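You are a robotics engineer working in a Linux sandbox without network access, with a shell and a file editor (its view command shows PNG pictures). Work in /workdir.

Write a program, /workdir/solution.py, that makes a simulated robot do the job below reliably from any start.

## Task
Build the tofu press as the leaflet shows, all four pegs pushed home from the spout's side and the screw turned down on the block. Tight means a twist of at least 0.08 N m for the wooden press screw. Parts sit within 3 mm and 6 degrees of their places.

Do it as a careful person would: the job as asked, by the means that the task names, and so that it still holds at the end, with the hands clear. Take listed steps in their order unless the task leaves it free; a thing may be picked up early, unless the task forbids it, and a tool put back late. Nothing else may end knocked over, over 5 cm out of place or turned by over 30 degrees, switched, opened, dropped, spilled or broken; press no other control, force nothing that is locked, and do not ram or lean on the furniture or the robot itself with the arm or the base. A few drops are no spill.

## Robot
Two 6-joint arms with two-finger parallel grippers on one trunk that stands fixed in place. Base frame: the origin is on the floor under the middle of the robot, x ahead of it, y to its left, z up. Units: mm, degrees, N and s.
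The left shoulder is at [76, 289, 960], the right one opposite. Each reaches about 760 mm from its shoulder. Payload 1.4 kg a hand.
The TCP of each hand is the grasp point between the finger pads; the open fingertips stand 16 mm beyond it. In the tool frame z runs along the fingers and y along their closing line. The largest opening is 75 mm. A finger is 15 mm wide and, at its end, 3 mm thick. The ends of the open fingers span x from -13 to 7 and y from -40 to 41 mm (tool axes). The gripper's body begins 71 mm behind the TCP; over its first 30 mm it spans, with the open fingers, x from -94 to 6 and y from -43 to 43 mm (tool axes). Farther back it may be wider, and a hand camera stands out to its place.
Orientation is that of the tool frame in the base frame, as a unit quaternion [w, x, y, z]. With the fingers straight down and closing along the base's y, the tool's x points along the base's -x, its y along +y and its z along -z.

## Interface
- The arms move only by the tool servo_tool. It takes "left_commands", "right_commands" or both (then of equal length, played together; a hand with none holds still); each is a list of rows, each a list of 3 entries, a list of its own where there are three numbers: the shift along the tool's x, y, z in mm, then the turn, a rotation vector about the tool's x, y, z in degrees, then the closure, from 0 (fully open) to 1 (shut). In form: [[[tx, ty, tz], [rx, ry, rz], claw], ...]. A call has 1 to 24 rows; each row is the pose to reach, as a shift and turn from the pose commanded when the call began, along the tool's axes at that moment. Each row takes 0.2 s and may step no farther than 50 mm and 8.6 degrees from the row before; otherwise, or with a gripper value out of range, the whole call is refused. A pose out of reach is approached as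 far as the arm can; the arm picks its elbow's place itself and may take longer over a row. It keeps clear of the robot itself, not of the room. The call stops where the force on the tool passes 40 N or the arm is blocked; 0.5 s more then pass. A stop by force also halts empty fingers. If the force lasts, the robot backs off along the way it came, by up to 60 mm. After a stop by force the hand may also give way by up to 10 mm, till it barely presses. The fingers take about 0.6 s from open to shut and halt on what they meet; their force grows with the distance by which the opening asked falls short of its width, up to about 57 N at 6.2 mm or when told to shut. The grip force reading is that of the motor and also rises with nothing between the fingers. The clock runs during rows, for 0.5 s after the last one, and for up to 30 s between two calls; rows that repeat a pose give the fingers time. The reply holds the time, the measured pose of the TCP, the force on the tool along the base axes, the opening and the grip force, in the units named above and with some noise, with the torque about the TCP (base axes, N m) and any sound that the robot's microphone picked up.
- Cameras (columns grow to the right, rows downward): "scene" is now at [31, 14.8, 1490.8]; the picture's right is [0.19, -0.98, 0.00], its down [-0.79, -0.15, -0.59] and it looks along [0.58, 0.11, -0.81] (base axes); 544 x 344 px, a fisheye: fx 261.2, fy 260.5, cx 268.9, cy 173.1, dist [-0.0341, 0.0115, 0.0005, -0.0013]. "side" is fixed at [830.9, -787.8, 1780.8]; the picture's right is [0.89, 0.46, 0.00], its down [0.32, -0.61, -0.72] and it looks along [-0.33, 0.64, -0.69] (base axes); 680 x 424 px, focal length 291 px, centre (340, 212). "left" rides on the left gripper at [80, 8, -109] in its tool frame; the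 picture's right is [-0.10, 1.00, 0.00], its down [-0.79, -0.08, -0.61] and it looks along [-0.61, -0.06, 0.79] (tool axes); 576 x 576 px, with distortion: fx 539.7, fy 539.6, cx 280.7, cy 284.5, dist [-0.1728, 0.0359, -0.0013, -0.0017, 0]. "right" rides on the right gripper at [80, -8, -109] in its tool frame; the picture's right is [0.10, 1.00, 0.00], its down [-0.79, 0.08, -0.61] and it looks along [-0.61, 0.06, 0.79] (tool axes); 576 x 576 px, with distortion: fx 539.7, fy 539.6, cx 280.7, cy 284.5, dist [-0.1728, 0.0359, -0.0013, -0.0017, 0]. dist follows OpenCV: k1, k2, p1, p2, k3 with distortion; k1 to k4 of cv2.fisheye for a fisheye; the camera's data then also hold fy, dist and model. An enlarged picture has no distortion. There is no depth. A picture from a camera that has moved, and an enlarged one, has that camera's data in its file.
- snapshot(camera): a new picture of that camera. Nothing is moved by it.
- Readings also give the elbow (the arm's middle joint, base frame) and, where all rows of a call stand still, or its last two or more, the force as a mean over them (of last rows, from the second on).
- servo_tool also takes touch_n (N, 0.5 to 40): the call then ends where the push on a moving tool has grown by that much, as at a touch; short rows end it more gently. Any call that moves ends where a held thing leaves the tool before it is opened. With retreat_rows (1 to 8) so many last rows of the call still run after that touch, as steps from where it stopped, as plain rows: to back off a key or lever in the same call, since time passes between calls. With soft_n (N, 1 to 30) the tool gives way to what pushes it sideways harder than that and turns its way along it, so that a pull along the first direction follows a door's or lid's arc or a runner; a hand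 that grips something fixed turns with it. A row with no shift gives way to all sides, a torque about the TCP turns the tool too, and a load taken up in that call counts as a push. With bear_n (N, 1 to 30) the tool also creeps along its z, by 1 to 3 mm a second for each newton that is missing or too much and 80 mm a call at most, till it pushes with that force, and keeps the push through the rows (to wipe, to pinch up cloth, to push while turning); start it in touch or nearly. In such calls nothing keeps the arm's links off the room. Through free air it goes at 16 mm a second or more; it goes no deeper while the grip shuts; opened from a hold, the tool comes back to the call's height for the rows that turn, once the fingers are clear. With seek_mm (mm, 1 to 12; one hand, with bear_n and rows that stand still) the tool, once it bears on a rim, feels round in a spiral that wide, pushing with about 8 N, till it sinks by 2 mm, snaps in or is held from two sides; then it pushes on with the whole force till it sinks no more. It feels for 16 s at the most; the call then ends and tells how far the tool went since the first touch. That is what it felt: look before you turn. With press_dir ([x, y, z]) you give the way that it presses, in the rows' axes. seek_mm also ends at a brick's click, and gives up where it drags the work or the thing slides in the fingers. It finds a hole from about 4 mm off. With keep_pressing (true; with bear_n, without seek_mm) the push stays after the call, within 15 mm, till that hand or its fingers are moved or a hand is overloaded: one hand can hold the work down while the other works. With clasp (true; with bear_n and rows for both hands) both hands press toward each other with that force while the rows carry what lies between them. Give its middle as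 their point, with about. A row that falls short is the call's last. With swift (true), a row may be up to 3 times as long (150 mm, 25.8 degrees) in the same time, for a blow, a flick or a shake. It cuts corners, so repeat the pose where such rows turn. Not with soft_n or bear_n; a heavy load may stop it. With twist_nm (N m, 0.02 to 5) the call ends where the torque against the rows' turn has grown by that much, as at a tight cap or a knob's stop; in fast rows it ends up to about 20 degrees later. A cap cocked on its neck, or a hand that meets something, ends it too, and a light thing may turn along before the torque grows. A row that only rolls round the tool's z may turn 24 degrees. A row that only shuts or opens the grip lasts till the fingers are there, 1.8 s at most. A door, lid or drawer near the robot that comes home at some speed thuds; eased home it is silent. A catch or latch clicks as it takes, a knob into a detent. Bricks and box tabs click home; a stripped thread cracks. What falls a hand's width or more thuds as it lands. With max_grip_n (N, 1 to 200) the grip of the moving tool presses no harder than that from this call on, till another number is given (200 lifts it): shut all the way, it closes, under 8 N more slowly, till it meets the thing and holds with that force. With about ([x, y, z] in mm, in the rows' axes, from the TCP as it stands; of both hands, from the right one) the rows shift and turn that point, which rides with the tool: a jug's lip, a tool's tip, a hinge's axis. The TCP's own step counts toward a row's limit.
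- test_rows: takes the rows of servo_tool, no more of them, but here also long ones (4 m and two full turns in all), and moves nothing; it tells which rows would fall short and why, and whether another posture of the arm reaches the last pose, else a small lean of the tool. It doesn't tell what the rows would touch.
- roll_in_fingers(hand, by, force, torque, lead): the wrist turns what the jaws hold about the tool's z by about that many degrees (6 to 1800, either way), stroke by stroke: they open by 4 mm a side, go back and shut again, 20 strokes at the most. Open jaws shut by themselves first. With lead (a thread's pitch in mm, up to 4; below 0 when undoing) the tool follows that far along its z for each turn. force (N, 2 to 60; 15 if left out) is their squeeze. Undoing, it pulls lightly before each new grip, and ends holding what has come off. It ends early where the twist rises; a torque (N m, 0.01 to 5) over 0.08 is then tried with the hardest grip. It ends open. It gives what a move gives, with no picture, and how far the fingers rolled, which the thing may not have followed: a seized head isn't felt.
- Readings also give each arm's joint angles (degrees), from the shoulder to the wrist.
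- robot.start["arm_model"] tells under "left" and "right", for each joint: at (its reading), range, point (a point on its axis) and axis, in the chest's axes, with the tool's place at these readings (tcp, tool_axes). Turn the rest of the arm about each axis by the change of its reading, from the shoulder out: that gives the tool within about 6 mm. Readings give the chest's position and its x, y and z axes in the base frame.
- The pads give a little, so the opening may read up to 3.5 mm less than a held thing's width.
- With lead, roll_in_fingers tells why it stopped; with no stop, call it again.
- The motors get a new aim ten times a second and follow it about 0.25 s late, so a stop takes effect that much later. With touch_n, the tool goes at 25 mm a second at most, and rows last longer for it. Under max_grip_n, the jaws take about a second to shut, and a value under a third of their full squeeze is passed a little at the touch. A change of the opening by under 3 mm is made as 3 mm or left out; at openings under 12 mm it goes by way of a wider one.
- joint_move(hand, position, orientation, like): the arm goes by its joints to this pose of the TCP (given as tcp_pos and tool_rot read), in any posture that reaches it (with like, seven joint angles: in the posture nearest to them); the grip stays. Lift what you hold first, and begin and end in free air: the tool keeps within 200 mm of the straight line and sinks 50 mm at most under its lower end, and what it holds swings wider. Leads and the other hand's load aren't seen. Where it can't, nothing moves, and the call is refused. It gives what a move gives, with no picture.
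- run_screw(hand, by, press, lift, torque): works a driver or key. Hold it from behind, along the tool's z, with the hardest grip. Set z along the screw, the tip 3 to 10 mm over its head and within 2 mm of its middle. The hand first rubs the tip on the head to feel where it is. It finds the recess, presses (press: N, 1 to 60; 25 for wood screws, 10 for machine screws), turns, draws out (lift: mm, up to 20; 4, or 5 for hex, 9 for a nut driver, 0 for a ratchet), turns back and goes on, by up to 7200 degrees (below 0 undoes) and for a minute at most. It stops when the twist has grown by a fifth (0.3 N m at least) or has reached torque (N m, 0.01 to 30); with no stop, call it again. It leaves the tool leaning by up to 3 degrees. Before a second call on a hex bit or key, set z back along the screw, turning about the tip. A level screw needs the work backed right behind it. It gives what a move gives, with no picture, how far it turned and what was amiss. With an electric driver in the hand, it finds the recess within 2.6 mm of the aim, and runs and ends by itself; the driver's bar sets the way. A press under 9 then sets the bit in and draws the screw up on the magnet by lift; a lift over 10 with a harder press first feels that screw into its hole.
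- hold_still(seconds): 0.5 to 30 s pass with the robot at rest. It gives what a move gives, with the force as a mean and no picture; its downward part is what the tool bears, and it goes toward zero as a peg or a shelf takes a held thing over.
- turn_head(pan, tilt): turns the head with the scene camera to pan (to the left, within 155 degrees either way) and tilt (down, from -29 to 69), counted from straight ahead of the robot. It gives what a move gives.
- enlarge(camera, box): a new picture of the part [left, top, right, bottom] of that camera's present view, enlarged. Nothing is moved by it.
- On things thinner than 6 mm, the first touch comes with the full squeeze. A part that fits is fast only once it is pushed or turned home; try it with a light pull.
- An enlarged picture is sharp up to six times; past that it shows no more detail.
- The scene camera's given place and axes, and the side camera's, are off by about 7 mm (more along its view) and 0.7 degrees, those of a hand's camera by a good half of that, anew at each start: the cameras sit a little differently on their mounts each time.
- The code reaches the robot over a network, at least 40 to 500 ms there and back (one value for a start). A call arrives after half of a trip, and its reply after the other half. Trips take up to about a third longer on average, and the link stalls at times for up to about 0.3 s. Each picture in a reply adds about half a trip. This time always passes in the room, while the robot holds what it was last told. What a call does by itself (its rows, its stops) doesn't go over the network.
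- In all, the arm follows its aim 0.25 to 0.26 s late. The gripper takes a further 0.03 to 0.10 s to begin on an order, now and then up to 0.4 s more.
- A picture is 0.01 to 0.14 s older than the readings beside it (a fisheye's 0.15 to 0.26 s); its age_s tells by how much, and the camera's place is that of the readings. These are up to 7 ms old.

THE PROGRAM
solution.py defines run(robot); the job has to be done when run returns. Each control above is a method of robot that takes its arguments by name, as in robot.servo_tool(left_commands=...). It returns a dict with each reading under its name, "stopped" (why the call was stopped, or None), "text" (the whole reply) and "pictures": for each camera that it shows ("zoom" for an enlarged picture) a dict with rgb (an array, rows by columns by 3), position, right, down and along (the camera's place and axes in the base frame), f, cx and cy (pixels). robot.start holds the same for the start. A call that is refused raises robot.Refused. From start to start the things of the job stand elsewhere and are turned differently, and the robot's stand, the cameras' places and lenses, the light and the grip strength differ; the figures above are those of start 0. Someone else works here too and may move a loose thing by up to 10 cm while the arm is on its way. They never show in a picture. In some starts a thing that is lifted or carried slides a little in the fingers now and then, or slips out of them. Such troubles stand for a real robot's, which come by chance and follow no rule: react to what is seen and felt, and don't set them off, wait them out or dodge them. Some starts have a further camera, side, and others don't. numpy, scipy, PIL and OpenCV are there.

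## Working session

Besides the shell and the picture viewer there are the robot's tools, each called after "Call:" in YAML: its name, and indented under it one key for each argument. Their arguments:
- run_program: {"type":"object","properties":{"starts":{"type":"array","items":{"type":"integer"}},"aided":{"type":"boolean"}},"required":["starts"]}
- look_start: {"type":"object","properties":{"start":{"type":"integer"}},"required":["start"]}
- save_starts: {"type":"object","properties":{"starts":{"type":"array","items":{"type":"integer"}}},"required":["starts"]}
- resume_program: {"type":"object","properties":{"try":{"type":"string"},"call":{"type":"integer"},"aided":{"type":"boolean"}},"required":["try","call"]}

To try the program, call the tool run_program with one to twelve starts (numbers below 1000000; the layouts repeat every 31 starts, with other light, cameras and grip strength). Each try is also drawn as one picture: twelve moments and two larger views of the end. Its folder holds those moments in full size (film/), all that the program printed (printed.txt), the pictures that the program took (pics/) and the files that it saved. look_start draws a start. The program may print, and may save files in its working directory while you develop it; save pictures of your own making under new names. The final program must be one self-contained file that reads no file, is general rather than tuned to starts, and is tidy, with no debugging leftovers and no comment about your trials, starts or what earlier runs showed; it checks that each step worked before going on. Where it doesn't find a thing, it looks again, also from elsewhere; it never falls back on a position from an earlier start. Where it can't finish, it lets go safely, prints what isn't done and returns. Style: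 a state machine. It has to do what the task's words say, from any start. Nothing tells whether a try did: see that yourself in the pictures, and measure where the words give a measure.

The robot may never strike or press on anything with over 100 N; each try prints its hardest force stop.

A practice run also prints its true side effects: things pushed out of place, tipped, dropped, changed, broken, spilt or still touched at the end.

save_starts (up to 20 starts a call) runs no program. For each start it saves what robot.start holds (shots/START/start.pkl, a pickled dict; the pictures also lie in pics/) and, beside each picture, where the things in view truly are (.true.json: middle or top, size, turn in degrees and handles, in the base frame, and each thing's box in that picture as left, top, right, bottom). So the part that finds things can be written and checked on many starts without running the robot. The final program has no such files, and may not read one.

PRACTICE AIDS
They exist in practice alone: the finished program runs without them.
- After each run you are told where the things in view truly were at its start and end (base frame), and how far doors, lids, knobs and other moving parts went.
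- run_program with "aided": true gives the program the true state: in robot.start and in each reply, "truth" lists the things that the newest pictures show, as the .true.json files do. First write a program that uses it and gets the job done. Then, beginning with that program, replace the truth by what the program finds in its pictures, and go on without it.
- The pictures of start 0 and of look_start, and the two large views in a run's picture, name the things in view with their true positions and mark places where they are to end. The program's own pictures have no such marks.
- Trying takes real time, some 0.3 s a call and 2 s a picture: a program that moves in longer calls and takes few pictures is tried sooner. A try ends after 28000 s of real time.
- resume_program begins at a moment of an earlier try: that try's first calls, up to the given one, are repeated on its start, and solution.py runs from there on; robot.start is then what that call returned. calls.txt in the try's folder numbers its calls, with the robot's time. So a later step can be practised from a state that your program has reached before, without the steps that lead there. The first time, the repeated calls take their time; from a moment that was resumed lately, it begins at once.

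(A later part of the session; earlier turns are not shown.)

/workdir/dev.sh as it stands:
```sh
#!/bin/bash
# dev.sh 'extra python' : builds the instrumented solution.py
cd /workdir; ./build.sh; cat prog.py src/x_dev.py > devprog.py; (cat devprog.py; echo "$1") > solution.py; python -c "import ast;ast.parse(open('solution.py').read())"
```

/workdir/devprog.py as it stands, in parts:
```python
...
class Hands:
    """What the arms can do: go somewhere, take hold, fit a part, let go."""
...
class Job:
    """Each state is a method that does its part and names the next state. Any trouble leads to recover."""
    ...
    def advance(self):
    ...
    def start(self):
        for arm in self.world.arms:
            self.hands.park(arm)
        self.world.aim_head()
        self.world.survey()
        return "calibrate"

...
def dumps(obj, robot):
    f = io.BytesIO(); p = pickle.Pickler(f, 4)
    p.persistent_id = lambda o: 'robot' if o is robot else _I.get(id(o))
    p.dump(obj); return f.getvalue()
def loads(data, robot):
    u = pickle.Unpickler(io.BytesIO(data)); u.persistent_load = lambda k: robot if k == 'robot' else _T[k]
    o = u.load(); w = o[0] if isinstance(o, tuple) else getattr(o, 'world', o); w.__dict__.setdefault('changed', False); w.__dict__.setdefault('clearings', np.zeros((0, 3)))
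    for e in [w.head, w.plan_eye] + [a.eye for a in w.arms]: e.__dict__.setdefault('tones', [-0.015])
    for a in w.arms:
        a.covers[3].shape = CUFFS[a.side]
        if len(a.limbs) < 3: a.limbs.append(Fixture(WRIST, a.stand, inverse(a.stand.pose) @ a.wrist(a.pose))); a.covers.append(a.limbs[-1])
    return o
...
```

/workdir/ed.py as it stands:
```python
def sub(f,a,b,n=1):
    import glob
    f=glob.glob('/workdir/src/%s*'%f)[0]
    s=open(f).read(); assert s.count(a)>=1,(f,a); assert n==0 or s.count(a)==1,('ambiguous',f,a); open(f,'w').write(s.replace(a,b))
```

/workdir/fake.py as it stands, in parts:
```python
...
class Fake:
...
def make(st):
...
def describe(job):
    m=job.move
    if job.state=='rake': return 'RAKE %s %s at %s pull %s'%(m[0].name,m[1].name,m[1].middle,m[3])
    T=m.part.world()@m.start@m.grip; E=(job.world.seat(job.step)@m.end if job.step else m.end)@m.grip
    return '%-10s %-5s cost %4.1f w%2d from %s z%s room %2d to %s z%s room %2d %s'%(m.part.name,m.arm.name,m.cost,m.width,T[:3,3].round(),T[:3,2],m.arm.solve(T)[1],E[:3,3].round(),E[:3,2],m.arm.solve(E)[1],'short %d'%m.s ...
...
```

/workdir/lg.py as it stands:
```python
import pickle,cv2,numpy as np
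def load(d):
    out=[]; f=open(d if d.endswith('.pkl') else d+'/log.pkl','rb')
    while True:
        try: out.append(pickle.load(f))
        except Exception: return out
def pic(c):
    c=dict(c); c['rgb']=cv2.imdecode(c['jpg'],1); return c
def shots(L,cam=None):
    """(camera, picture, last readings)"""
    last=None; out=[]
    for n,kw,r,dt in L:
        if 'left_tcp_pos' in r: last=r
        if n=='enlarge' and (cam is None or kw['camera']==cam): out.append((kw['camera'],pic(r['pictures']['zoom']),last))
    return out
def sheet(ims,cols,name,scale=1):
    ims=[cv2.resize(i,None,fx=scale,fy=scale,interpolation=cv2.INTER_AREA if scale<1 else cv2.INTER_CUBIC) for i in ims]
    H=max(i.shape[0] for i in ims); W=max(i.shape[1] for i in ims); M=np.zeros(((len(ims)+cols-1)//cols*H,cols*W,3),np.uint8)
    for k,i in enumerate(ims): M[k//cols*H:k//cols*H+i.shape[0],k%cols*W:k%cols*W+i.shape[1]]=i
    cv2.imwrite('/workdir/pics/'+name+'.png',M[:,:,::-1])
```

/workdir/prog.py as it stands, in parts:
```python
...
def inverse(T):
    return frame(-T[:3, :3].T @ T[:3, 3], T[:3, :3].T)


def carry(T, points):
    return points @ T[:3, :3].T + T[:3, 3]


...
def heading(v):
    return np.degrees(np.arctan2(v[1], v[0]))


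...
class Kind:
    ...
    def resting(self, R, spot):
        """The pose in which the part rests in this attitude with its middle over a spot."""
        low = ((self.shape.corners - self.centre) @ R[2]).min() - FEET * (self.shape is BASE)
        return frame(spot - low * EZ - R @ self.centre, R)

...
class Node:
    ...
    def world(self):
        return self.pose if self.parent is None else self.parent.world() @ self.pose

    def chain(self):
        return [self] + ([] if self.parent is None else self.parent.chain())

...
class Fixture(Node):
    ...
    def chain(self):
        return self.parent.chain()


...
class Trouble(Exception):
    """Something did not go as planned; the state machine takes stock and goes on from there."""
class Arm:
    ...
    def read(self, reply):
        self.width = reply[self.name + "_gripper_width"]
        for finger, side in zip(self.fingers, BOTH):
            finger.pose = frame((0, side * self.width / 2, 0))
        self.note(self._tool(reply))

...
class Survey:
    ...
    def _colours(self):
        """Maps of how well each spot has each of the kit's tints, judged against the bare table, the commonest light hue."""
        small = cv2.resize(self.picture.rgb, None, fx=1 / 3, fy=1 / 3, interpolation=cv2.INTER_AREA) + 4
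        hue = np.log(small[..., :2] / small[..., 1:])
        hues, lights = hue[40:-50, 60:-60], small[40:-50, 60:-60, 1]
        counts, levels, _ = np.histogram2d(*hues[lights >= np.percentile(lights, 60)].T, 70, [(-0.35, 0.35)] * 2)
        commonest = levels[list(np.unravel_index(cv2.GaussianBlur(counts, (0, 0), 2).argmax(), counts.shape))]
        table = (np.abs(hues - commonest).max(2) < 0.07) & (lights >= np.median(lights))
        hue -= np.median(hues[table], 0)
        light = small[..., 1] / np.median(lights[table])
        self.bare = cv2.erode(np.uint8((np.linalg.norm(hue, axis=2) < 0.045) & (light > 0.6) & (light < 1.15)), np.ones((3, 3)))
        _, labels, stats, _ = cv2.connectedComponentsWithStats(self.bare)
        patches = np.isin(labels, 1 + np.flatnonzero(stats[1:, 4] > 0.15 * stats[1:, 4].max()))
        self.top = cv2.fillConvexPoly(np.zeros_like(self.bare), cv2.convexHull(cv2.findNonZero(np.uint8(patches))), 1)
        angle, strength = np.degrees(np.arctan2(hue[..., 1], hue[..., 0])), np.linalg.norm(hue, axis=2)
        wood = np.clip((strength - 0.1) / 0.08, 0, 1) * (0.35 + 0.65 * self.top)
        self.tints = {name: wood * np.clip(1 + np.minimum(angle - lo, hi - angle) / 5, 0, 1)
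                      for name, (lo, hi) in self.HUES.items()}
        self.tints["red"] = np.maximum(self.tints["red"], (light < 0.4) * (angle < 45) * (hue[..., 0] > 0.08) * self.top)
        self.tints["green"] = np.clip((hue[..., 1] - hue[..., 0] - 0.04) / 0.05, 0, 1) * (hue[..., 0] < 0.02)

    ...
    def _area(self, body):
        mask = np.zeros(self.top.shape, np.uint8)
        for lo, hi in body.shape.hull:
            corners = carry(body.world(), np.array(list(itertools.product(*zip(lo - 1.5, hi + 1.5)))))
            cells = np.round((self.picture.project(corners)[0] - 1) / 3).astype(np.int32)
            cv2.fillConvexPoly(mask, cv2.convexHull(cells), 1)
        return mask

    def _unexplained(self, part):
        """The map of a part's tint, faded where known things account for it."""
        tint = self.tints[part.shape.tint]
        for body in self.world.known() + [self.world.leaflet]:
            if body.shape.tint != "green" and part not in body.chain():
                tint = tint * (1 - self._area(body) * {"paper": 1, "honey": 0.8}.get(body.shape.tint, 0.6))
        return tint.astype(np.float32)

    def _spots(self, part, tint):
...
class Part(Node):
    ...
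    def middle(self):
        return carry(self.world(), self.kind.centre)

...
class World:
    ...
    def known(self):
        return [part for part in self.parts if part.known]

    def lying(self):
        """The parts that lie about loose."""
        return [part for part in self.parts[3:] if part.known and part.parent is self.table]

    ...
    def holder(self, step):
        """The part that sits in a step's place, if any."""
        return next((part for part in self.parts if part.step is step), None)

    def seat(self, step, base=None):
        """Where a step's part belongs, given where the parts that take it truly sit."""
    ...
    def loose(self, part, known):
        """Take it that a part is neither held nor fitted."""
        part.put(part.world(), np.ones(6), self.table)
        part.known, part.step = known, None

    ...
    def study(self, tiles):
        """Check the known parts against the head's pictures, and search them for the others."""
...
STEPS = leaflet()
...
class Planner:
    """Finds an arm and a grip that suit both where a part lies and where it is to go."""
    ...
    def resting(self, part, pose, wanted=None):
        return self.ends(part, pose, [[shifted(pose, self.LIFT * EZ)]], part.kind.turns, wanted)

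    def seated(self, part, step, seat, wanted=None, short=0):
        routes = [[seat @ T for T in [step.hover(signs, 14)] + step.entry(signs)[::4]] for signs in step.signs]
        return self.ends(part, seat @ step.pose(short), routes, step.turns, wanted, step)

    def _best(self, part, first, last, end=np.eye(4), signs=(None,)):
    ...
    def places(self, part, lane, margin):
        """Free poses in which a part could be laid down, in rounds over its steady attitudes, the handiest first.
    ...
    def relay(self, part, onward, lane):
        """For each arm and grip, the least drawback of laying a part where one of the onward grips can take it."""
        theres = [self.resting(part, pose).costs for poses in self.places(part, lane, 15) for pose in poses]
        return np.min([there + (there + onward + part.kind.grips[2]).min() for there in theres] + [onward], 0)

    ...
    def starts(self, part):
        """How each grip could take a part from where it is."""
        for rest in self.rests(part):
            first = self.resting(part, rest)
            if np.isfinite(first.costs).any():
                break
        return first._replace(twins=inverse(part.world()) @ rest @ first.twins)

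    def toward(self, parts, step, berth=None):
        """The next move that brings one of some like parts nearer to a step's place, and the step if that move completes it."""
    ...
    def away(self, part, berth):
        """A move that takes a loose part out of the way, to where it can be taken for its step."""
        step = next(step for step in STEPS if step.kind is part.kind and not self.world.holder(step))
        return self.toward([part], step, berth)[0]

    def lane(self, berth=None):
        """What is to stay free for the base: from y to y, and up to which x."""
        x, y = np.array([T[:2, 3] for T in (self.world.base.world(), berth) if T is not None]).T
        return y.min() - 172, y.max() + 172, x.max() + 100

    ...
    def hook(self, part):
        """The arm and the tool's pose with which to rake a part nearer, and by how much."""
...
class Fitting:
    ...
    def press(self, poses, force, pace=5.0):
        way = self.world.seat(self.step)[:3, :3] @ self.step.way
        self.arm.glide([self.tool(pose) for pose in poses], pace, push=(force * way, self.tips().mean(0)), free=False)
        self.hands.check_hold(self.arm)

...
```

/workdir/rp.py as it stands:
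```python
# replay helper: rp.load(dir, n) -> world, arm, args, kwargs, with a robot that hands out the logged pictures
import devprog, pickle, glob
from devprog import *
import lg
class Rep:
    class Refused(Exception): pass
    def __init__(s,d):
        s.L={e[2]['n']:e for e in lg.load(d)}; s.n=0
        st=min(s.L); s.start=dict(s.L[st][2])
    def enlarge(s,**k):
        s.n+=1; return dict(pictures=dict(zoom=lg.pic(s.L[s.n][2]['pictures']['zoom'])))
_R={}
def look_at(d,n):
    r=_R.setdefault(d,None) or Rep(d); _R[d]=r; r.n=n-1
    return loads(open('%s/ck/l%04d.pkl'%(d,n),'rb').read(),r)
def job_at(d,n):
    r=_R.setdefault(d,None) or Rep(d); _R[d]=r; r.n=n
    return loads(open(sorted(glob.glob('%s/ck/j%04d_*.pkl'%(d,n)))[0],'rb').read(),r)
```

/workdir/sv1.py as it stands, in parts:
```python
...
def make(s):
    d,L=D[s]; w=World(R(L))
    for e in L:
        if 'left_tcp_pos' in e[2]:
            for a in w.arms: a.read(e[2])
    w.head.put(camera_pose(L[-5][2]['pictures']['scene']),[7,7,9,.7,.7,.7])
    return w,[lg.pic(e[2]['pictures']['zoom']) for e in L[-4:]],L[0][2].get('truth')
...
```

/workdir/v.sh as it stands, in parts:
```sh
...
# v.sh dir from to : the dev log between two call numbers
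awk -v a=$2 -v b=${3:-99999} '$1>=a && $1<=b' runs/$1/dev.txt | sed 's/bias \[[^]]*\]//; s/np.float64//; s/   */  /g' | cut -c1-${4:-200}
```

```bash
cd /workdir; cat > /tmp/e.py <<'E'
from ed import sub
sub('50','''        self.bare = cv2.erode(''','''        self.hue = hue
        self.bare = cv2.erode(''')
sub('50','''        """The map of a part's tint, faded where known things account for it."""
        tint = self.tints[part.shape.tint]
        for body in self.world.known() + [self.world.leaflet]:
            if body.shape.tint != "green" and part not in body.chain():
                tint = tint * (1 - self._area(body) * {"paper": 1, "honey": 0.8}.get(body.shape.tint, 0.6))
        return tint.astype(np.float32)
''','''        """The map of a part's tint, faded where known things account for it; the base does so only where its own colour shows."""
        tint = self.tints[part.shape.tint]
        for body in self.world.known() + [self.world.leaflet]:
            if body.shape.tint != "green" and part not in body.chain():
                area, fading = self._area(body), 1 if body is self.world.leaflet else 0.6
                if body is self.world.base:
                    unlike = np.linalg.norm(self.hue - np.median(self.hue[area > 0], 0), axis=2) * bool(self.earlier)
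                    fading = 0.8 * np.clip(2 - unlike / 0.05, 0, 1)
                tint = tint * (1 - area * fading)
        return tint.astype(np.float32)
''')
E
PYTHONPATH=. python /tmp/e.py; cat prog.py > /tmp/prog_ft.py; cat src/[0-9]*.py src/x_dev.py > devprog.py
cat > k20.py <<'E'
from rp import *
import rp,glob,sys,time
def tiles_at(d,n):
    r=Rep(d); return [lg.pic(r.L[k][2]['pictures']['zoom']) for k in range(n-3,n+1)],r
cases=[('runs/025_start159',113),('runs/025_start159',236),('runs/024_start133',218)]
for d,n in cases:
    tiles,r=tiles_at(d,n); w=loads(open(d+'/ck/s%04d.pkl'%n,'rb').read(),r)
    t=time.time(); w.study(tiles); print(d,n,'%.1fs'%(time.time()-t))
    ps=[p for p in w.parts if 'long' in p.name]
    for p in ps: print('   ',p.known,p.step is not None,carry(inverse(w.base.world()),p.middle).round(),p.world()[2,:3].round(2))
    open('/tmp/w_%d.pkl'%n,'wb').write(dumps(w))
    part=[p for p in ps if p.known and abs(p.world()[2,0])>.9][0]
    pl=Planner(w)
    for dar in range(4):
        pl.daring=dar; f=pl.starts(part); g,wd,dr=part.kind.grips
        print('    daring',dar,[(int(x),np.isfinite(f.costs[:,wd==x]).sum(1),f.costs[:,wd==x].min().round(1)) for x in np.unique(wd)])
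E
grep -n "^def dumps\|^def loads" devprog.py; python k20.py | sed 's/np.float64//g; s/array//g'
```

```text
2604:def dumps(obj, robot):
2608:def loads(data, robot):
runs/025_start159 113 8.9s
    True False [19.  3. 32.] [ 1. -0. -0.]
    True False [177. 324.  38.] [0. 0. 1.]Traceback (most recent call last):
  File "/workdir/k20.py", line 11, in <module>
    open('/tmp/w_%d.pkl'%n,'wb').write(dumps(w))
                                       ~~~~~^^^
TypeError: dumps() missing 1 required positional argument: 'robot'
```

```bash
cd /workdir; sed -i 's/dumps(w))/dumps(w,r))/' k20.py; python k20.py | sed 's/np.float64//g; s/array//g'
```

```text
runs/025_start159 113 8.2s
    True False [19.  3. 32.] [ 1. -0. -0.]
    True False [177. 324.  38.] [0. 0. 1.]
    daring 0 [(12, ([0, 0]), (inf)), (17, ([0, 0]), (inf)), (68, ([2, 0]), (2.7))]
    daring 1 [(12, ([0, 0]), (inf)), (17, ([0, 0]), (inf)), (68, ([6, 0]), (2.5))]
    daring 2 [(12, ([0, 0]), (inf)), (17, ([0, 0]), (inf)), (68, ([10,  4]), (2.5))]
    daring 3 [(12, ([0, 0]), (inf)), (17, ([5, 5]), (3.9)), (68, ([14,  4]), (2.5))]
runs/025_start159 236 6.4s
    True False [-9.  3. 32.] [ 1. -0. -0.]
    True True [46.  0. 53.] [ 0. -0.  1.]
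    daring 0 [(12, ([0, 0]), (inf)), (17, ([0, 0]), (inf)), (68, ([0, 0]), (inf))]
    daring 1 [(12, ([0, 0]), (inf)), (17, ([0, 0]), (inf)), (68, ([0, 0]), (inf))]
    daring 2 [(12, ([0, 0]), (inf)), (17, ([9, 9]), (3.2)), (68, ([0, 0]), (inf))]
    daring 3 [(12, ([0, 0]), (inf)), (17, ([11, 12]), (3.2)), (68, ([0, 0]), (inf))]
runs/024_start133 218 5.9s
    True False [17. -1. 32.] [ 1. -0.  0.]
    True True [-46.   0.  52.] [-0. -0.  1.]
    daring 0 [(12, ([0, 0]), (inf)), (17, ([0, 0]), (inf)), (68, ([0, 0]), (inf))]
    daring 1 [(12, ([0, 0]), (inf)), (17, ([0, 0]), (inf)), (68, ([0, 2]), (5.2))]
    daring 2 [(12, ([0, 0]), (inf)), (17, ([0, 0]), (inf)), (68, ([0, 8]), (2.9))]
    daring 3 [(12, ([0, 0]), (inf)), (17, ([0, 0]), (inf)), (68, ([ 0, 10]), (2.9))]
```

```bash
cd /workdir; cat > /tmp/e.py <<'E'
from ed import sub
sub('60','''    def neighbours(self, part):''','''    def litter(self):
        """Loose parts that lie on the base or sit amiss in the press."""
        world = self.world
        return [part for part in world.lying() if (np.abs(carry(inverse(world.base.world()), part.middle)[:2]) < (85, 155)).all()]

    def neighbours(self, part):''')
sub('80','''        step = next((step for step in STEPS if not world.holder(step)), None)
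        if step is None:
            return "tighten"
        parts = [part for part in world.lying() if part.kind is step.kind]
        if not parts:
            self.step = step
            return "search"
        self.move, self.step = planner.toward(parts, step)
        return self.chosen(min(parts, key=lambda part: part.middle[0]))

    def chosen(self, part):
        """Go on with the planned move. Without one, rake the part nearer; failing that too, clear a neighbour away."""
        planner = self.planner
        if self.move:
            return "fetch"
        self.move = planner.hook(part)
        if self.move:
            return "rake"
        for other in planner.neighbours(part) * (planner.daring > 1):
            self.move, self.step = planner.away(other, self.world.base.world()), None
            if self.move:
                return "fetch"
        planner.daring, part.known = min(planner.daring + 1, 3), False
        raise Trouble(f"the {part.name} is out of reach")
''','''        self.step = next((step for step in STEPS if not world.holder(step)), None)
        return "plan" if self.step else "tighten"

    def plan(self):
        """Plan the next step. What has fallen on the base comes first: it is cleared away, or taken for this step."""
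        world, planner, step = self.world, self.planner, self.step
        if self.clearing([part for part in planner.litter() if part.kind is not step.kind]):
            return "fetch"
        for parts in (planner.litter(), world.lying()):
            parts = [part for part in parts if part.kind is step.kind]
            if parts:
                self.move, self.step = planner.toward(parts, step)
                return self.chosen(min(parts, key=lambda part: part.middle[0]))
        self.step = step
        return "search"

    def clearing(self, parts):
        """Plan to lay one of some parts aside; tells whether one can be."""
        for part in parts:
            self.move, self.step = self.planner.away(part, self.world.base.world()), None
            if self.move:
                return True
        return False

    def chosen(self, part):
        """Go on with the planned move. Without one, rake the part nearer, or clear away what crowds it.

        A part that has fallen on the base may be crowded by a long board, which can be taken out while nothing holds it.
        """
        world, planner = self.world, self.planner
        if self.move:
            return "fetch"
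        self.move = planner.hook(part)
        if self.move:
            return "rake"
        fitted = [other for other in world.parts if other.step]
        if part in planner.litter() and fitted and all(other.name == "long board" for other in fitted):
            world.loose(fitted[0], True)
            if self.clearing(fitted[:1]):
                return "fetch"
        if planner.daring > 1 and self.clearing(planner.neighbours(part)):
            return "fetch"
        planner.daring, part.known = min(planner.daring + 1, 3), False
        raise Trouble(f"the {part.name} is out of reach")
''')
E
PYTHONPATH=. python /tmp/e.py; cat src/x_dev.py; cat fake.py | head -80; cat ft.out
```

```text
# ================================================================ development only
import pickle, time, os, io, traceback
np.set_printoptions(precision=1, suppress=True, linewidth=200)
_JQ = [cv2.IMWRITE_JPEG_QUALITY, 97, cv2.IMWRITE_JPEG_SAMPLING_FACTOR, cv2.IMWRITE_JPEG_SAMPLING_FACTOR_444]
def _table():
    t = {k: v for k, v in globals().items() if isinstance(v, (type, Shape, Step)) and k[0] != '_'}
    for n in ('KINDS', 'STEPS', 'FINGERS'):
        for i, v in enumerate(globals()[n]): t[(n, i)] = v
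    return t
_T = _table(); _I = {id(v): k for k, v in _T.items()}; _T['CUFF'] = CUFFS[1]
def dumps(obj, robot):
    f = io.BytesIO(); p = pickle.Pickler(f, 4)
    p.persistent_id = lambda o: 'robot' if o is robot else _I.get(id(o))
    p.dump(obj); return f.getvalue()
def loads(data, robot):
    u = pickle.Unpickler(io.BytesIO(data)); u.persistent_load = lambda k: robot if k == 'robot' else _T[k]
    o = u.load(); w = o[0] if isinstance(o, tuple) else getattr(o, 'world', o); w.__dict__.setdefault('changed', False); w.__dict__.setdefault('clearings', np.zeros((0, 3)))
    for e in [w.head, w.plan_eye] + [a.eye for a in w.arms]: e.__dict__.setdefault('tones', [-0.015])
    for a in w.arms:
        a.covers[3].shape = CUFFS[a.side]
        if len(a.limbs) < 3: a.limbs.append(Fixture(WRIST, a.stand, inverse(a.stand.pose) @ a.wrist(a.pose))); a.covers.append(a.limbs[-1])
    return o
class Logged:
    def __init__(s, robot, n=0):
        s._r = robot; s.Refused = robot.Refused; s.start = robot.start; s.n = n; s.clock = 0; s.truth = None; s.lifts = 0; s.fresh = False
        s._f = open('log.pkl', 'wb'); s.txt = open('dev.txt', 'w'); s._put('start', {}, robot.start)
        os.makedirs('ov', exist_ok=True); os.makedirs('ck', exist_ok=True)
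    def _put(s, name, kw, r):
        d = {k: v for k, v in r.items() if k != 'pictures'}; s.last = r; s.clock = r.get('clock', s.clock); d['n'] = s.n
        d['pictures'] = {k: dict({a: b for a, b in c.items() if a != 'rgb'}, jpg=cv2.imencode('.jpg', c['rgb'], _JQ)[1]) for k, c in r.get('pictures', {}).items()}
        pickle.dump((name, kw, d, 0), s._f); s._f.flush()
    def say(s, *a): print('%4d %6.1f' % (s.n, s.clock), *a, file=s.txt, flush=True)
    def __getattr__(s, name):
        def call(**kw):
            try: r = getattr(s._r, name)(**kw)
            except s.Refused as e: s.say('REFUSED', name, e); raise
            s.n += 1; s._put(name, kw, r)
            if r.get('stopped'): s.say('STOPPED', r['stopped'])
            t = r.get('text', '')
            for line in t.split('\n'):
                if any(k in line.lower() for k in ('thud', 'click', 'crack', 'sound', 'heard')): s.say('SOUND', line[:200])
            return r
        return call
def overlay(picture, bodies, covers=(), text=''):
    im = np.clip(picture.rgb, 0, 255); im = (255 * (np.clip(im / np.percentile(im, 99), 0, 1)) ** 0.8).astype(np.uint8)
    m = Marks(picture, list(bodies), covers)
    if len(m.point):
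        o, w = picture.edges_near(m, 4); q = (w * np.exp(-0.5 * (o / 1.3) ** 2)).max(1)
        for p, k in zip(m.pixel, q):
            cv2.circle(im, (int(p[0] * 16), int(p[1] * 16)), 14, (0, 255, 0) if k > .35 else (255, 0, 255), -1, cv2.LINE_AA, 4)
    cv2.putText(im, text, (3, 16), 0, .6, (0, 0, 0), 3); cv2.putText(im, text, (3, 16), 0, .6, (255, 255, 0), 1)
    return im
def _wrap(cls, name):
    def deco(f):
        old = getattr(cls, name); setattr(cls, name, lambda s, *a, **k: f(old, s, *a, **k))
    return deco
def _rel(f):
    T = f.relative(); return 'rel %s %s tips %s' % (T[:3, 3], turn_of(T), carry(T, f.step.tip + np.append(f.step.corner * f.signs, 0)) - f.step.tip - np.append(f.step.corner * f.signs, 0))
def instrument():
    @_wrap(World, 'picture')
    def _(old, w, *a, **k):
        w.robot.pic = old(w, *a, **k); return w.robot.pic
    @_wrap(World, '_fitted')
    def _(old, w, *a, **k):
        fit = old(w, *a, **k); w.robot.fits.append(fit); return fit
    @_wrap(World, 'look')
    def _(old, w, arm=None, *a, **k):
        r = w.robot; r.fits = []; open('ck/l%04d.pkl' % (r.n + 1), 'wb').write(dumps((w, arm, a, k), r)); t = time.process_time()
        before = {p: p.pose for p in w.known()}; hand = arm and arm.pose
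        v = old(w, arm, *a, **k); t = time.process_time() - t; sc = {}
        for f in r.fits:
            for b in f.count:
                if f.count[b] >= 10: sc[b] = f.scores()[b]
        moved = ' '.join('%s%s%s' % (p.name[:5], *gap(before[p], p.pose)) for p in before if np.abs(carry(before[p], p.shape.corners) - carry(p.pose, p.shape.corners)).max() > 1.5)
        r.say('  look', arm.name if arm else 'head', '%.1fs' % t, ' '.join('%s%s%d' % (getattr(b, 'name', 'F').replace(' board', '').replace(' tray', '')[:5], ':' if v.get(b, 1) > getattr(b, 'least', 0) else '!', 100 * x) for b, x in sc.items()), 'hand %s%s' % gap(hand, arm.pose) if arm else '', '|', moved)
        covers = [c for o in w.arms for c in o.covers if o is not arm]
        im = overlay(r.pic, w.known() + (arm.fingers if arm else []), covers, '%d %s' % (r.n, r.job.state))
        cv2.imwrite('ov/%04d.jpg' % r.n, im[:, :, ::-1]); return v
    @_wrap(World, 'study')
    def _(old, w, tiles):
        r = w.robot; open('ck/s%04d.pkl' % r.n, 'wb').write(dumps(w, r)); before = {p: p.middle for p in w.known()}; t = time.process_time()
        old(w, tiles); t = time.process_time() - t
        r.say('  survey %.0fs missing' % t, [p.name for p in w.parts if not p.known], 'moved', [(p.name, p.middle - before[p]) for p in before if length(p.middle - before[p]) > 3])
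        cv2.imwrite('ov/%04d_s.jpg' % r.n, overlay(Survey(w, tiles).picture, w.known(), [c for a in w.arms for c in a.covers])[:, :, ::-1])
    @_wrap(Arm, 'follow')
    def _(old, a, path, push=None, free=True, **k):
        if not len(path): return
        try: old(a, path, push, free, **k)
        finally: a.world.robot.say('    move', a.name[0], len(path), 'err %s %s' % gap(a.forward(path[-1]), a.pose), 'push %s' % push[0] if push else '', 'bias', a.bias, 'F', vec(*a.world.robot.last.get(a.name + '_force', ())), 'Tz %s' % a.world.robot.last.get(a.name + '_ft_torque', [0] * 3)[2] if a.world.robot.job.state in ('tighten', 'wind') else '', 'w', a.width)
    @_wrap(Arm, 'jaws')
    def _(old, a, *x, **k):
        p = a.pose; old(a, *x, **k); a.world.robot.say('  jaws', x, '->', a.width, 'hand %s%s' % gap(p, a.pose))
    for name in ('align', 'enter', 'press', 'observe', 'withdraw', 'cross'):
        @_wrap(Fitting, name)
        def _(old, f, *a, name=name, **k):
            out = old(f, *a, **k); f.world.robot.say('  ' + name.upper(), _rel(f)); return out
    @_wrap(Job, 'advance')
    def _(old, job):
        r = job.world.robot; open('ck/j%04d_%s.pkl' % (r.n, job.state), 'wb').write(dumps(job, r)); r.say(job.state.upper()); was, n = job.state, job.troubles
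        old(job); m = job.move
        if was in ('inspect', 'wind', 'tighten'):
            w = job.world; sc = w.holder(STEPS[-1])
            r.say('STATE', 'pegs', vec(*[w.left(p) for p in w.parts if p.name == 'peg' and p.step]), 'room %.1f' % w.headroom() if sc else '', 'tight', job.tight)
        if job.troubles > n: r.say('TROUBLE')
        if was == 'choose' and job.state == 'fetch':
            T = m.part.world() @ m.start @ m.grip
            r.say('PLAN', m.part.name, m.arm.name, 'cost %.1f w%d' % (m.cost, m.width), T[:3, 3], T[:3, 2], 'step', STEPS.index(job.step) if job.step in STEPS else None, m.signs, m.short)
        if was == 'tighten' and m:
            S = inverse(job.world.base.world()) @ m.part.world(); r.say('STROKE', m.arm.name, 'w%d sweep %d' % (m.width, m.end), S[:3, 3], turn_of(S))
        if was == 'fit' and job.troubles == n:
            r.say('SEATED', m.part.name, *gap(job.world.base.world() @ job.step.place @ m.end, m.part.world()))
    for name in [n for n, f in vars(Job).items() if callable(f) and n not in ('advance', 'run', '__init__', 'proud', 'chosen', 'report', 'allowance')]:
        @_wrap(Job, name)
        def _(old, job):
            try: return old(job)
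            except (ValueError, IndexError, cv2.error): job.world.robot.say('TROUBLE: BUG', traceback.format_exc()); raise
    @_wrap(Arm, 'follow')
    def _(old, a, path, *x, **k):
        r = a.world.robot
        if a.held and r.job.state in ('fit', 'lay_down') and getattr(r, 'fresh', False) and len(path):
            r.fresh = False; r.lifts = getattr(r, 'lifts', 0) + 1
            if DROP(r):
                old(a, path[:2 + r.lifts % 3]); r.say('TROUBLE: TEST DROP', a.held.name, a.held.middle); a.jaws(min(a.width + 25, 75)); a.send([a.aim] * 3); a.jaws(0)
                raise Trouble('test drop')
        return old(a, path, *x, **k)
    @_wrap(Hands, 'lift')
    def _(old, h, *a):
        old(h, *a); h.world.robot.fresh = True
    old_init = Trouble.__init__
    def init(s, *a): old_init(s, *a); _LOG[0].say('TROUBLE:', *a)
    Trouble.__init__ = init
_LOG = []
STOP = lambda job: False
AFTER = lambda job: None
RESUME = None
DROP = lambda r: False
def run(robot):
    instrument()
    if RESUME:
        import glob
        key = robot.start.get('clock')
        path = RESUME if isinstance(RESUME, str) else min(RESUME.items(), key=lambda kv: abs(kv[0] - key))[1]
        r = Logged(robot, int(os.path.basename(path)[1:5])); job = loads(open(path, 'rb').read(), r)
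    else:
        r = Logged(robot); job = Job(r)
    _LOG.append(r); r.job = job
    try:
        while job.state and not STOP(job): job.advance()
        job.report(); AFTER(job)
    except Exception:
        r.say(traceback.format_exc()); print(traceback.format_exc()[-400:])
    print('steps', sum(p.step is not None for p in job.world.parts), 'troubles', job.troubles, 'calls', r.n, 'clock', r.clock, 'cpu %.0f' % time.process_time())
# kinematic stand-in: the belief is the truth; checks the logic and the planner
import sys,time,pickle
from prog import *
import prog
np.set_printoptions(precision=1,suppress=True,linewidth=170)
class Fake:
    class Refused(Exception): pass
    def __init__(s,start):
        s.start=start; s.r=dict(start); s.t=0; s.T={}; s.worst=(99,'')
        for n in ('left','right'):
            w,x,y,z=start[n+'_tool_rot']; s.T[n]=frame(start[n+'_tcp_pos'],Rotation.from_quat([x,y,z,w]).as_matrix())
    def servo_tool(s,**kw):
        for a in s.job.world.arms:
            n=a.name; rows=kw.get(n+'_commands')
            if not rows: continue
            assert len(rows)<=24
            P=[np.eye(4)]+[frame(r[0],turn(r[1])) for r in rows]
            for A,B in zip(P,P[1:]):
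                d,r=gap(A,B); assert length(d)<50 and length(r)<8.6,(d,r)
            s.t+=0.2*len(rows)+0.8
            s.T[n]=s.T[n]@P[-1]; c=rows[-1][2]
            s.r[n+'_gripper_width']=75*(1-c) if c<1 or s.job.state in('push_home','wind') else s.job.move.width-1
            s.r[n+'_tcp_pos']=s.T[n][:3,3]; x,y,z,w=Rotation.from_matrix(s.T[n][:3,:3]).as_quat(); s.r[n+'_tool_rot']=[w,x,y,z]
        return dict(s.r,stopped=None,text='')
def make(st):
    start,saved,known,edge,top,leaf=pickle.load(open('worlds/%d.pkl'%st,'rb'))
    for c in start['pictures'].values(): c['rgb']=np.zeros((344,544,3),np.uint8)
    f=Fake(start); job=Job(f); f.job=job; w=job.world
    w.belief.restore(saved); w.edge,w.top=edge,top; w.leaflet=Fixture(leaflet_room(np.mean([t.pose[0,3] for t in w.trays])+178-w.base.pose[0,3]),w.table,leaf)
    w.base.pose[2,3]=3
    for p,k in zip(w.parts,known): p.known=k
    for a in w.arms: a.read(start); a.friction[:]=0; a.FRICTION=a.FRICTION*0; a.STIFFNESS=a.STIFFNESS*1e3
    return job
def look(s,*a,**k):
    s.robot.looks=getattr(s.robot,'looks',0)+1
    return {p:0.9 for p in s.parts}
World.look=look; World.survey=World.aim_head=lambda s:None
_way=Planner.way
def way(s,arm,goal,opening):
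    c=_way(s,arm,goal,opening); balls=hand_balls(arm.width if arm.held else opening)
    if arm.held: balls=np.vstack([balls,np.c_[carry(arm.held.pose,arm.held.kind.balls[:,:3]),arm.held.kind.balls[:,3]]])
    fr=s.free(arm,arm.forward(np.array(arm.spaced(c[0],c[1:],8,3))),balls,s.world.obstacles(arm.held),24)
    if fr.min()<4: print('      way close',s.world.robot.job.state,arm.held and arm.held.name,fr.min().round(1),fr.argmin(),len(fr),len(c))
    return c
Planner.way=way
def describe(job):
    m=job.move
    if job.state=='rake': return 'RAKE %s %s at %s pull %s'%(m[0].name,m[1].name,m[1].middle,m[3])
    T=m.part.world()@m.start@m.grip; E=(job.world.seat(job.step)@m.end if job.step else m.end)@m.grip
    return '%-10s %-5s cost %4.1f w%2d from %s z%s room %2d to %s z%s room %2d %s'%(m.part.name,m.arm.name,m.cost,m.width,T[:3,3].round(),T[:3,2],m.arm.solve(T)[1],E[:3,3].round(),E[:3,2],m.arm.solve(E)[1],'short %d'%m.short if job.step in STEPS else 'ASIDE' if job.step is None else 'HOLDER')
if __name__=='__main__':
  for st in map(int,sys.argv[1:]):
    job=make(st); print('=== start',st); t0=time.time(); job.MOST_TROUBLES=2
    while job.state:
        if job.state=='inspect' and was=='tighten': job.tight=True
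        was=job.state; t=time.time(); job.advance()
        if was=='tighten' and job.strokes==2: print('stroke',job.move.arm.name,job.move.width,job.move.end,(job.move.part.world()@job.move.start@job.move.grip)[:3,2],'%.1fs'%(time.time()-t))
        if was=='choose' and job.state in('fetch','rake'): print('%4.1fs'%(time.time()-t),describe(job))
    print('cpu %.0f sim %.0f looks %d'%(time.time()-t0,job.world.robot.t,job.world.robot.looks))
```

```bash
cd /workdir; sed -i "s/if was == 'choose' and job.state == 'fetch'/if was in ('choose', 'plan') and job.state == 'fetch'/; s/'proud', 'chosen', 'report'/'proud', 'chosen', 'clearing', 'report'/" src/x_dev.py; sed -i "s/if was=='choose' and job.state in/if was in('choose','plan') and job.state in/" fake.py; ./dev.sh 'STOP = lambda job: job.troubles >= 9'; cat > k21.py <<'E'
# kinematic run of the logic from the three flat-board states
import sys,pickle,time,copy
import rp
from rp import *
import devprog
src=open('fake.py').read().replace('from prog import *','').replace('import prog','').split("if __name__")[0]
exec(src)
for d,n in [('runs/025_start159',113),('runs/025_start159',236),('runs/024_start133',218)]:
    r=Rep(d); w=loads(open('/tmp/w_%d.pkl'%n,'rb').read(),r)
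    last=max(k for k in r.L if k<=n and 'left_tcp_pos' in r.L[k][2]); start=dict(r.L[last][2]); start['pictures']={'scene':dict(rgb=np.zeros((344,544,3),np.uint8),f=1,cx=1,cy=1,dist=[0])}
    f=Fake(start); job=Job(f); f.job=job; job.world=w; w.robot=f; job.hands=Hands(w); job.planner=job.hands.planner
    for a in w.arms: a.friction[:]=0; a.FRICTION=a.FRICTION*0; a.STIFFNESS=a.STIFFNESS*1e3; a.bias=a.bias*0
    job.state='choose'; print('==',d,n); job.MOST_TROUBLES=5
    while job.state and not w.holder(STEPS[2]):
        was=job.state; t=time.time(); un=[p for p in w.parts if p.known]; job.advance()
        for p in un: p.known=True
        if was in('choose','plan') and job.state in('fetch','rake'): print('%4.1fs'%(time.time()-t),describe(job))
E
python k21.py 2>&1 | cut -c1-170; cat ft.out
```

```text
Traceback (most recent call last):
  File "/workdir/k21.py", line 11, in <module>
    f=Fake(start); job=Job(f); f.job=job; job.world=w; w.robot=f; job.hands=Hands(w); job.planner=job.hands.planner
                       ~~~^^^
  File "/workdir/devprog.py", line 2404, in __init__
    self.world = World(robot)
                 ~~~~~^^^^^^^
  File "/workdir/devprog.py", line 1366, in __init__
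    self.arms = [Arm(self, "left", -1), Arm(self, "right", 1)]
                 ~~~^^^^^^^^^^^^^^^^^^
  File "/workdir/devprog.py", line 934, in __init__
    self.mount = inverse(self._tool(start)) @ camera_pose(start["pictures"][name])
                                                          ~~~~~~~~~~~~~~~~~^^^^^^
KeyError: 'left'
```

```bash
cd /workdir; python - <<'E'
s=open('k21.py').read()
s=s.replace("f=Fake(start); job=Job(f); f.job=job;","f=Fake(start); job=make(0); f.job=job;")
open('k21.py','w').write(s)
E
python k21.py 2>&1 | cut -c1-170; cat ft.out
```

```text
== runs/025_start159 113
plan: the long board is out of reach
plan: the long board is out of reach
36.0s long board left  cost 21.4 w68 from [485.  24. 788.] z[-0.  -0.2 -1. ] room 30 to [510. 524. 759.] z[ 0.2  0.  -1. ] room 36 ASIDE
 0.2s long board left  cost  1.3 w17 from [659. 248. 804.] z[ 0.5  0.  -0.9] room 23 to [507. -69. 818.] z[ 0.5 -0.  -0.9] room 26 short 0
plan: the long board is out of reach
14.6s long board left  cost  9.1 w17 from [425. 499. 758.] z[-0.   0.3 -0.9] room  9 to [405. -64. 822.] z[ 0.9 -0.  -0.3] room 35 short 0
 0.7s end board  left  cost  0.8 w12 from [494. 361. 795.] z[-0.   0.3 -0.9] room 34 to [444. -51. 817.] z[ 0.3 -0.  -0.9] room 40 short 0
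== runs/025_start159 236
 6.0s long board right cost  0.5 w12 from [512.  18. 816.] z[ 0.   0.6 -0.8] room 40 to [ 596. -520.  794.] z[ 0.6 -0.3 -0.8] room 60 ASIDE
plan: the long board is out of reach
plan: the long board is out of reach
 6.0s long board left  cost  7.4 w17 from [423. -61. 785.] z[ 0.8 -0.1 -0.6] room 52 to [390. 493. 806.] z[ 0.   0.6 -0.8] room 14 ASIDE
 0.4s long board left  cost  0.3 w12 from [478. 500. 794.] z[ 0.5  0.  -0.9] room 72 to [512.  17. 815.] z[-0.  -0.5 -0.9] room 38 short 0
 0.1s long board right cost  0.3 w12 from [ 597. -520.  794.] z[ 0.4 -0.2 -0.9] room 30 to [420.  22. 815.] z[ 0.   0.5 -0.9] room 55 short 0
 0.3s end board  left  cost  0.8 w12 from [496. 362. 795.] z[-0.   0.3 -0.9] room 33 to [445. -50. 817.] z[ 0.3 -0.  -0.9] room 40 short 0
== runs/024_start133 218
 7.7s long board right cost  0.5 w12 from [420. -62. 811.] z[-0.   0.3 -0.9] room 48 to [ 500. -568.  790.] z[ 0.3 -0.2 -0.9] room 49 ASIDE
plan: the long board is out of reach
plan: the long board is out of reach
plan: the long board is out of reach
plan: the long board is out of reach
plan: the long board is out of reach
```

```bash
cd /workdir; cat > k22.py <<'E'
from rp import *
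import time
d,n='runs/024_start133',218
r=Rep(d); w=loads(open('/tmp/w_%d.pkl'%n,'rb').read(),r)
pl=Planner(w); a,b=[p for p in w.parts if 'long' in p.name]; b.known=False; b.step=None
print(w.base.middle,[t.middle for t in w.trays])
g,wd,dr=a.kind.grips; step=STEPS[0]; seat=w.seat(step); lane=pl.lane()
def sh(c): return [(int(x),np.isfinite(c[:,wd==x]).sum(1),c[:,wd==x].min().round(1)) for x in np.unique(wd)]
for dar in (0,2):
    pl.daring=dar; first=pl.starts(a); print('first',sh(first.costs))
    onward=pl.seated(a,step,seat).costs; print('onward',sh(onward))
    t=time.time(); rel=pl.relay(a,onward,lane); print('relay',sh(rel),time.time()-t)
    n=ok=0
    for poses in pl.places(a,lane,15):
        for pose in poses:
            if abs(pose[2,0])>.9:
                n+=1; there=pl.resting(a,pose); m=pl._best(a,first,there,pose); later=(there.costs+rel+dr).min()
                if m or np.isfinite(later): print('   ',carry(pose,a.kind.centre).round(),round(heading(pose[:3,2])),m and (m.arm.name,round(m.cost,1)),later.round(1))
        if n>30: break
    print(n)
E
python k22.py | sed 's/np.float64//g; s/array//g' | cut -c1-170; cat ft.out
```

```text
[453.7 -60.9 770.4] [([504.7, 287.3, 751.1]), ([ 519.4, -359.3,  743. ])]
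first [(12, ([0, 0]), (inf)), (17, ([0, 0]), (inf)), (68, ([0, 2]), (2.0))]
onward [(12, ([11, 79]), (0.0)), (17, ([12, 31]), (0.0)), (68, ([0, 0]), (inf))]
relay [(12, ([ 48, 112]), (0.0)), (17, ([56, 67]), (0.0)), (68, ([0, 0]), (inf))] 3.320981979370117
    [ 464. -556.  744.] 90 ('right', (10.9)) inf
    [ 452. -556.  744.] 90 ('right', (10.4)) inf
30
first [(12, ([0, 0]), (inf)), (17, ([0, 0]), (inf)), (68, ([ 0, 14]), (2.0))]
onward [(12, ([13, 94]), (0.0)), (17, ([15, 31]), (0.0)), (68, ([0, 0]), (inf))]
relay [(12, ([ 52, 116]), (0.0)), (17, ([53, 70]), (0.0)), (68, ([0, 0]), (inf))] 3.5154359340667725
    [ 476. -556.  744.] 90 ('right', (11.3)) inf
    [ 464. -556.  744.] -90 ('right', (13.3)) inf
    [ 464. -556.  744.] 90 ('right', (10.9)) inf
    [ 452. -556.  744.] -90 ('right', (12.8)) inf
    [ 524. -556.  744.] 90 ('right', (12.1)) inf
    [ 596. -544.  744.] 90 ('right', (12.7)) inf
    [ 608. -544.  744.] 90 ('right', (13.8)) inf
    [ 584. -544.  744.] 90 ('right', (12.7)) inf
    [ 572. -544.  744.] 90 ('right', (12.7)) inf
    [ 572. -556.  744.] 90 ('right', (12.7)) inf
30
=== start 0
 3.2s screw      left  cost  7.4 w57 from [403. -82. 773.] z[ 0.2 -0.  -1. ] room 18 to [404. 497. 773.] z[ 0.1 -0.2 -1. ] room 30 ASIDE
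21.0s peg        left  cost 10.0 w16 from [400. 345. 778.] z[ 0.8  0.  -0.6] room 19 to [ 420. -191.  808.] z[ 0.8 -0.  -0.6] room 16 short 0
=== start 2
 4.2s upright    right cost  7.8 w34 from [ 579. -354.  764.] z[-0.  -0.2 -1. ] room 12 to [ 406. -394.  764.] z[ 0.1  0.2 -1. ] room 45 ASIDE
=== start 4
 3.4s screw      right cost  8.1 w57 from [441.  56. 764.] z[ 0.3 -0.  -0.9] room 40 to [ 425. -238.  771.] z[-0.1  0.3 -0.9] room 25 ASIDE
 2.6s peg        left  cost  7.7 w16 from [387. 429. 771.] z[ 0.6 -0.  -0.8] room 32 to [ 418. -102.  801.] z[ 0.6 -0.  -0.8] room 57 short 12
 5.5s screw      right cost  7.2 w57 from [ 425. -236.  772.] z[-0.   0.2 -1. ] room 39 to [ 407. -300.  772.] z[ 0.  -0.2 -1. ] room 30 ASIDE
=== start 6
 3.7s grate      right cost  7.1 w14 from [ 302. -231.  754.] z[-0.  0. -1.] room 25 to [ 358. -678.  754.] z[-0.  0. -1.] room 19 ASIDE
 6.6s end board  right cost  0.8 w12 from [407. 197. 788.] z[ 0.   0.6 -0.8] room 27 to [ 320. -418.  788.] z[-0.  -0.6 -0.8] room 36 ASIDE
      way close fetch None 3.0 22 24 3
 4.6s peg        left  cost  6.5 w16 from [303. 140. 764.] z[-0.  0. -1.] room 26 to [380. 116. 764.] z[ 0. -0. -1.] room 47 ASIDE
 4.7s peg        left  cost  6.4 w16 from [303. 184. 764.] z[-0.  0. -1.] room 27 to [396. 139. 764.] z[-0. -0. -1.] room 47 ASIDE
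 5.3s peg        left  cost  4.5 w16 from [303. 228. 764.] z[-0. -0. -1.] room 27 to [384.  93. 764.] z[ 0. -0. -1.] room 21 ASIDE
=== start 8
 2.1s peg        left  cost  7.5 w16 from [369. 485. 765.] z[ 0.6 -0.  -0.8] room 36 to [419. -67. 795.] z[ 0.6 -0.  -0.8] room 59 short 12
=== start 10
 4.3s peg        left  cost  9.0 w16 from [337. 377. 774.] z[-0. -0. -1.] room 55 to [445. 184. 774.] z[ 0. -0. -1.] room 42 ASIDE
=== start 12
 4.4s peg        left  cost  9.6 w16 from [352. 293. 773.] z[-0. -0. -1.] room 55 to [429. 228. 773.] z[ 0. -0. -1.] room 44 ASIDE
 0.9s peg        left  cost  7.1 w16 from [422. 225. 771.] z[ 0.5  0.2 -0.8] room 43 to [ 418. -109.  800.] z[ 0.6 -0.  -0.8] room 57 short 12
=== start 14
 4.2s peg        left  cost  9.1 w16 from [335. 261. 774.] z[-0.  0. -1.] room 54 to [421. 208. 774.] z[ 0. -0. -1.] room 46 ASIDE
=== start 16
10.3s peg        left  cost  9.2 w16 from [353. 237. 774.] z[-0.  0. -1.] room 54 to [421. 208. 774.] z[ 0. -0. -1.] room 46 ASIDE
=== start 18
10.3s end board  right cost  7.5 w12 from [453. 194. 792.] z[-0.   0.8 -0.6] room 22 to [ 501. -640.  785.] z[ 0.8 -0.  -0.6] room 55 ASIDE
      way close fetch None 2.0 135 136 3
=== start 20
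12.3s peg        left  cost  9.6 w16 from [351. 295. 775.] z[-0. -0. -1.] room 55 to [452. 236. 775.] z[ 0. -0. -1.] room 40 ASIDE
 1.8s peg        left  cost  7.1 w16 from [444. 236. 773.] z[ 0.6 -0.  -0.8] room 44 to [ 425. -107.  802.] z[ 0.6  0.  -0.8] room 56 short 12
=== start 22
 8.1s end board  left  cost  4.1 w12 from [388. 271. 786.] z[ 0.   0.2 -1. ] room 44 to [416. 428. 779.] z[-0.2  0.1 -1. ] room 34 ASIDE
 6.7s peg        left  cost  6.8 w16 from [284. 197. 762.] z[-0.2  0.  -1. ] room 29 to [371. 145. 762.] z[-0.2 -0.1 -1. ] room 41 ASIDE
 5.7s peg        left  cost  6.4 w16 from [287. 330. 762.] z[-0.2  0.  -1. ] room 32 to [394. 392. 755.] z[-0.2 -0.  -1. ] room 37 ASIDE
 8.1s peg        left  cost  4.7 w16 from [285. 241. 762.] z[-0.2  0.  -1. ] room 30 to [373. 131. 762.] z[-0.1 -0.2 -1. ] room 31 ASIDE
=== start 24
 3.3s peg        left  cost  7.8 w16 from [389. 357. 767.] z[ 0.6 -0.1 -0.8] room 26 to [ 415. -170.  798.] z[ 0.6 -0.  -0.8] room 21 short 12
      way close fit peg 3.0 37 38 3
=== start 26
      way close fetch None 1.0 13 14 3
10.9s peg        left  cost  7.1 w16 from [321. 241. 778.] z[-0. -0. -1.] room 45 to [396. 177. 777.] z[ 0. -0. -1.] room 34 ASIDE
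=== start 28
13.5s peg        left  cost  9.1 w16 from [354. 243. 772.] z[-0. -0. -1.] room 54 to [433. 220. 772.] z[ 0. -0. -1.] room 45 ASIDE
 2.8s peg        right cost  7.9 w16 from [426. 214. 769.] z[ 0.5  0.5 -0.7] room 39 to [ 423. -178.  798.] z[ 0.8  0.  -0.6] room 31 short 0
=== start 30
 7.1s peg        left  cost  9.0 w16 from [371. 227. 763.] z[-0.  0. -1.] room 54 to [433. 196. 763.] z[ 0. -0. -1.] room 46 ASIDE
=== start 1
 8.9s peg        left  cost  9.4 w16 from [332. 388. 772.] z[-0. -0. -1.] room 55 to [409. 232. 772.] z[ 0. -0. -1.] room 49 ASIDE
 2.3s peg        right cost  8.0 w16 from [405. 225. 770.] z[ 0.3  0.5 -0.8] room 20 to [ 430. -184.  798.] z[ 0.6  0.4 -0.7] room 34 short 12
=== start 3
 1.8s peg        left  cost  8.0 w16 from [390. 418. 767.] z[ 0.6 -0.  -0.8] room 31 to [ 420. -137.  797.] z[ 0.6 -0.  -0.8] room 43 short 12
=== start 5
 3.5s end board  left  cost  2.9 w12 from [456. 277. 789.] z[ 0.   0.3 -0.9] room 39 to [392. 476. 782.] z[-0.  -0.3 -0.9] room 28 ASIDE
=== start 7
 4.8s screw      left  cost  8.3 w57 from [370. 193. 800.] z[-0.3 -0.1 -0.9] room 26 to [326. 523. 749.] z[ 0.9 -0.3 -0.3] room 19 ASIDE
 5.3s peg        left  cost  9.6 w16 from [346. 438. 765.] z[-0. -0. -1.] room 54 to [380. 548. 758.] z[ 0. -0. -1.] room 44 ASIDE
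 1.1s peg        left  cost  7.1 w16 from [380. 540. 756.] z[ 0.   0.6 -0.8] room 57 to [422. -99. 792.] z[ 0.6 -0.  -0.8] room 57 short 12
=== start 9
 5.5s peg        left  cost  9.0 w16 from [370. 384. 762.] z[ 0. -0. -1.] room 54 to [457. 196. 762.] z[ 0. -0. -1.] room 42 ASIDE
15.1s peg        left  cost 12.2 w16 from [371. 340. 762.] z[-0. -0. -1.] room 55 to [417. 484. 755.] z[-0. -0. -1.] room 44 ASIDE
18.3s peg        left  cost  9.5 w16 from [408. 488. 751.] z[ 0.7 -0.2 -0.7] room 49 to [ 428. -179.  787.] z[ 0.8  0.  -0.6] room 15 short 12
=== start 11
 2.4s screw      left  cost  8.4 w57 from [273. 143. 761.] z[-0.  0. -1.] room  8 to [384. 442. 760.] z[-0. -0. -1.] room 48 ASIDE
=== start 13
 6.6s peg        left  cost 13.8 w16 from [388. 376. 771.] z[ 0.8  0.  -0.6] room 18 to [ 418. -266.  771.] z[ 0.5 -0.6 -0.6] room 21 ASIDE
=== start 15
 1.1s peg        left  cost  7.9 w16 from [406. 279. 760.] z[ 0.6 -0.  -0.8] room 28 to [ 421. -140.  791.] z[ 0.6 -0.  -0.8] room 40 short 12
=== start 17
35.0s peg        left  cost 14.5 w16 from [374. 386. 767.] z[ 0.8  0.  -0.6] room 16 to [ 406. -254.  767.] z[ 0.5 -0.6 -0.6] room 37 ASIDE
=== start 19
13.5s peg        left  cost  9.3 w16 from [350. 259. 767.] z[-0.  0. -1.] room 56 to [429. 204. 767.] z[ 0. -0. -1.] room 45 ASIDE
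 2.6s peg        right cost  8.2 w16 from [420. 200. 763.] z[ 0.7  0.2 -0.7] room 33 to [ 419. -175.  792.] z[ 0.8 -0.  -0.6] room 30 short 0
=== start 21
 9.9s peg        left  cost 10.8 w16 from [370. 398. 763.] z[ 0.  0. -1.] room 53 to [445. 244. 763.] z[ 0. -0. -1.] room 45 ASIDE
17.2s peg        left  cost 13.6 w16 from [438. 238. 760.] z[ 0.5  0.5 -0.7] room 47 to [ 380. -283.  759.] z[ 0.3 -0.7 -0.6] room 24 ASIDE
 4.9s screw      left  cost  7.9 w57 from [514. 209. 762.] z[-0. -0. -1.] room 24 to [501. 241. 761.] z[-0.  0. -1.] room 37 ASIDE
      way close fetch None 3.0 70 76 3
=== start 23
=== start 25
11.6s peg        left  cost  6.6 w16 from [305. 204. 764.] z[-0. -0. -1.] room 28 to [396. 141. 764.] z[ 0. -0. -1.] room 29 ASIDE
 8.8s peg        left  cost  6.4 w16 from [304. 292. 764.] z[-0. -0. -1.] room 28 to [388. 219. 764.] z[-0. -0. -1.] room 52 ASIDE
 7.0s screw      left  cost  7.4 w57 from [528. 481. 755.] z[ 0.   0.2 -1. ] room 31 to [407. 439. 755.] z[ 0.1 -0.1 -1. ] room 58 ASIDE
=== start 27
39.0s peg        left  cost  9.1 w16 from [397. 243. 766.] z[ 0.8 -0.  -0.6] room 19 to [ 421. -179.  796.] z[ 0.8 -0.  -0.6] room 25 short 0
=== start 29
 3.7s peg        left  cost  7.3 w16 from [401. 434. 770.] z[ 0.6  0.  -0.8] room 35 to [ 425. -103.  800.] z[ 0.6  0.  -0.8] room 56 short 12
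```

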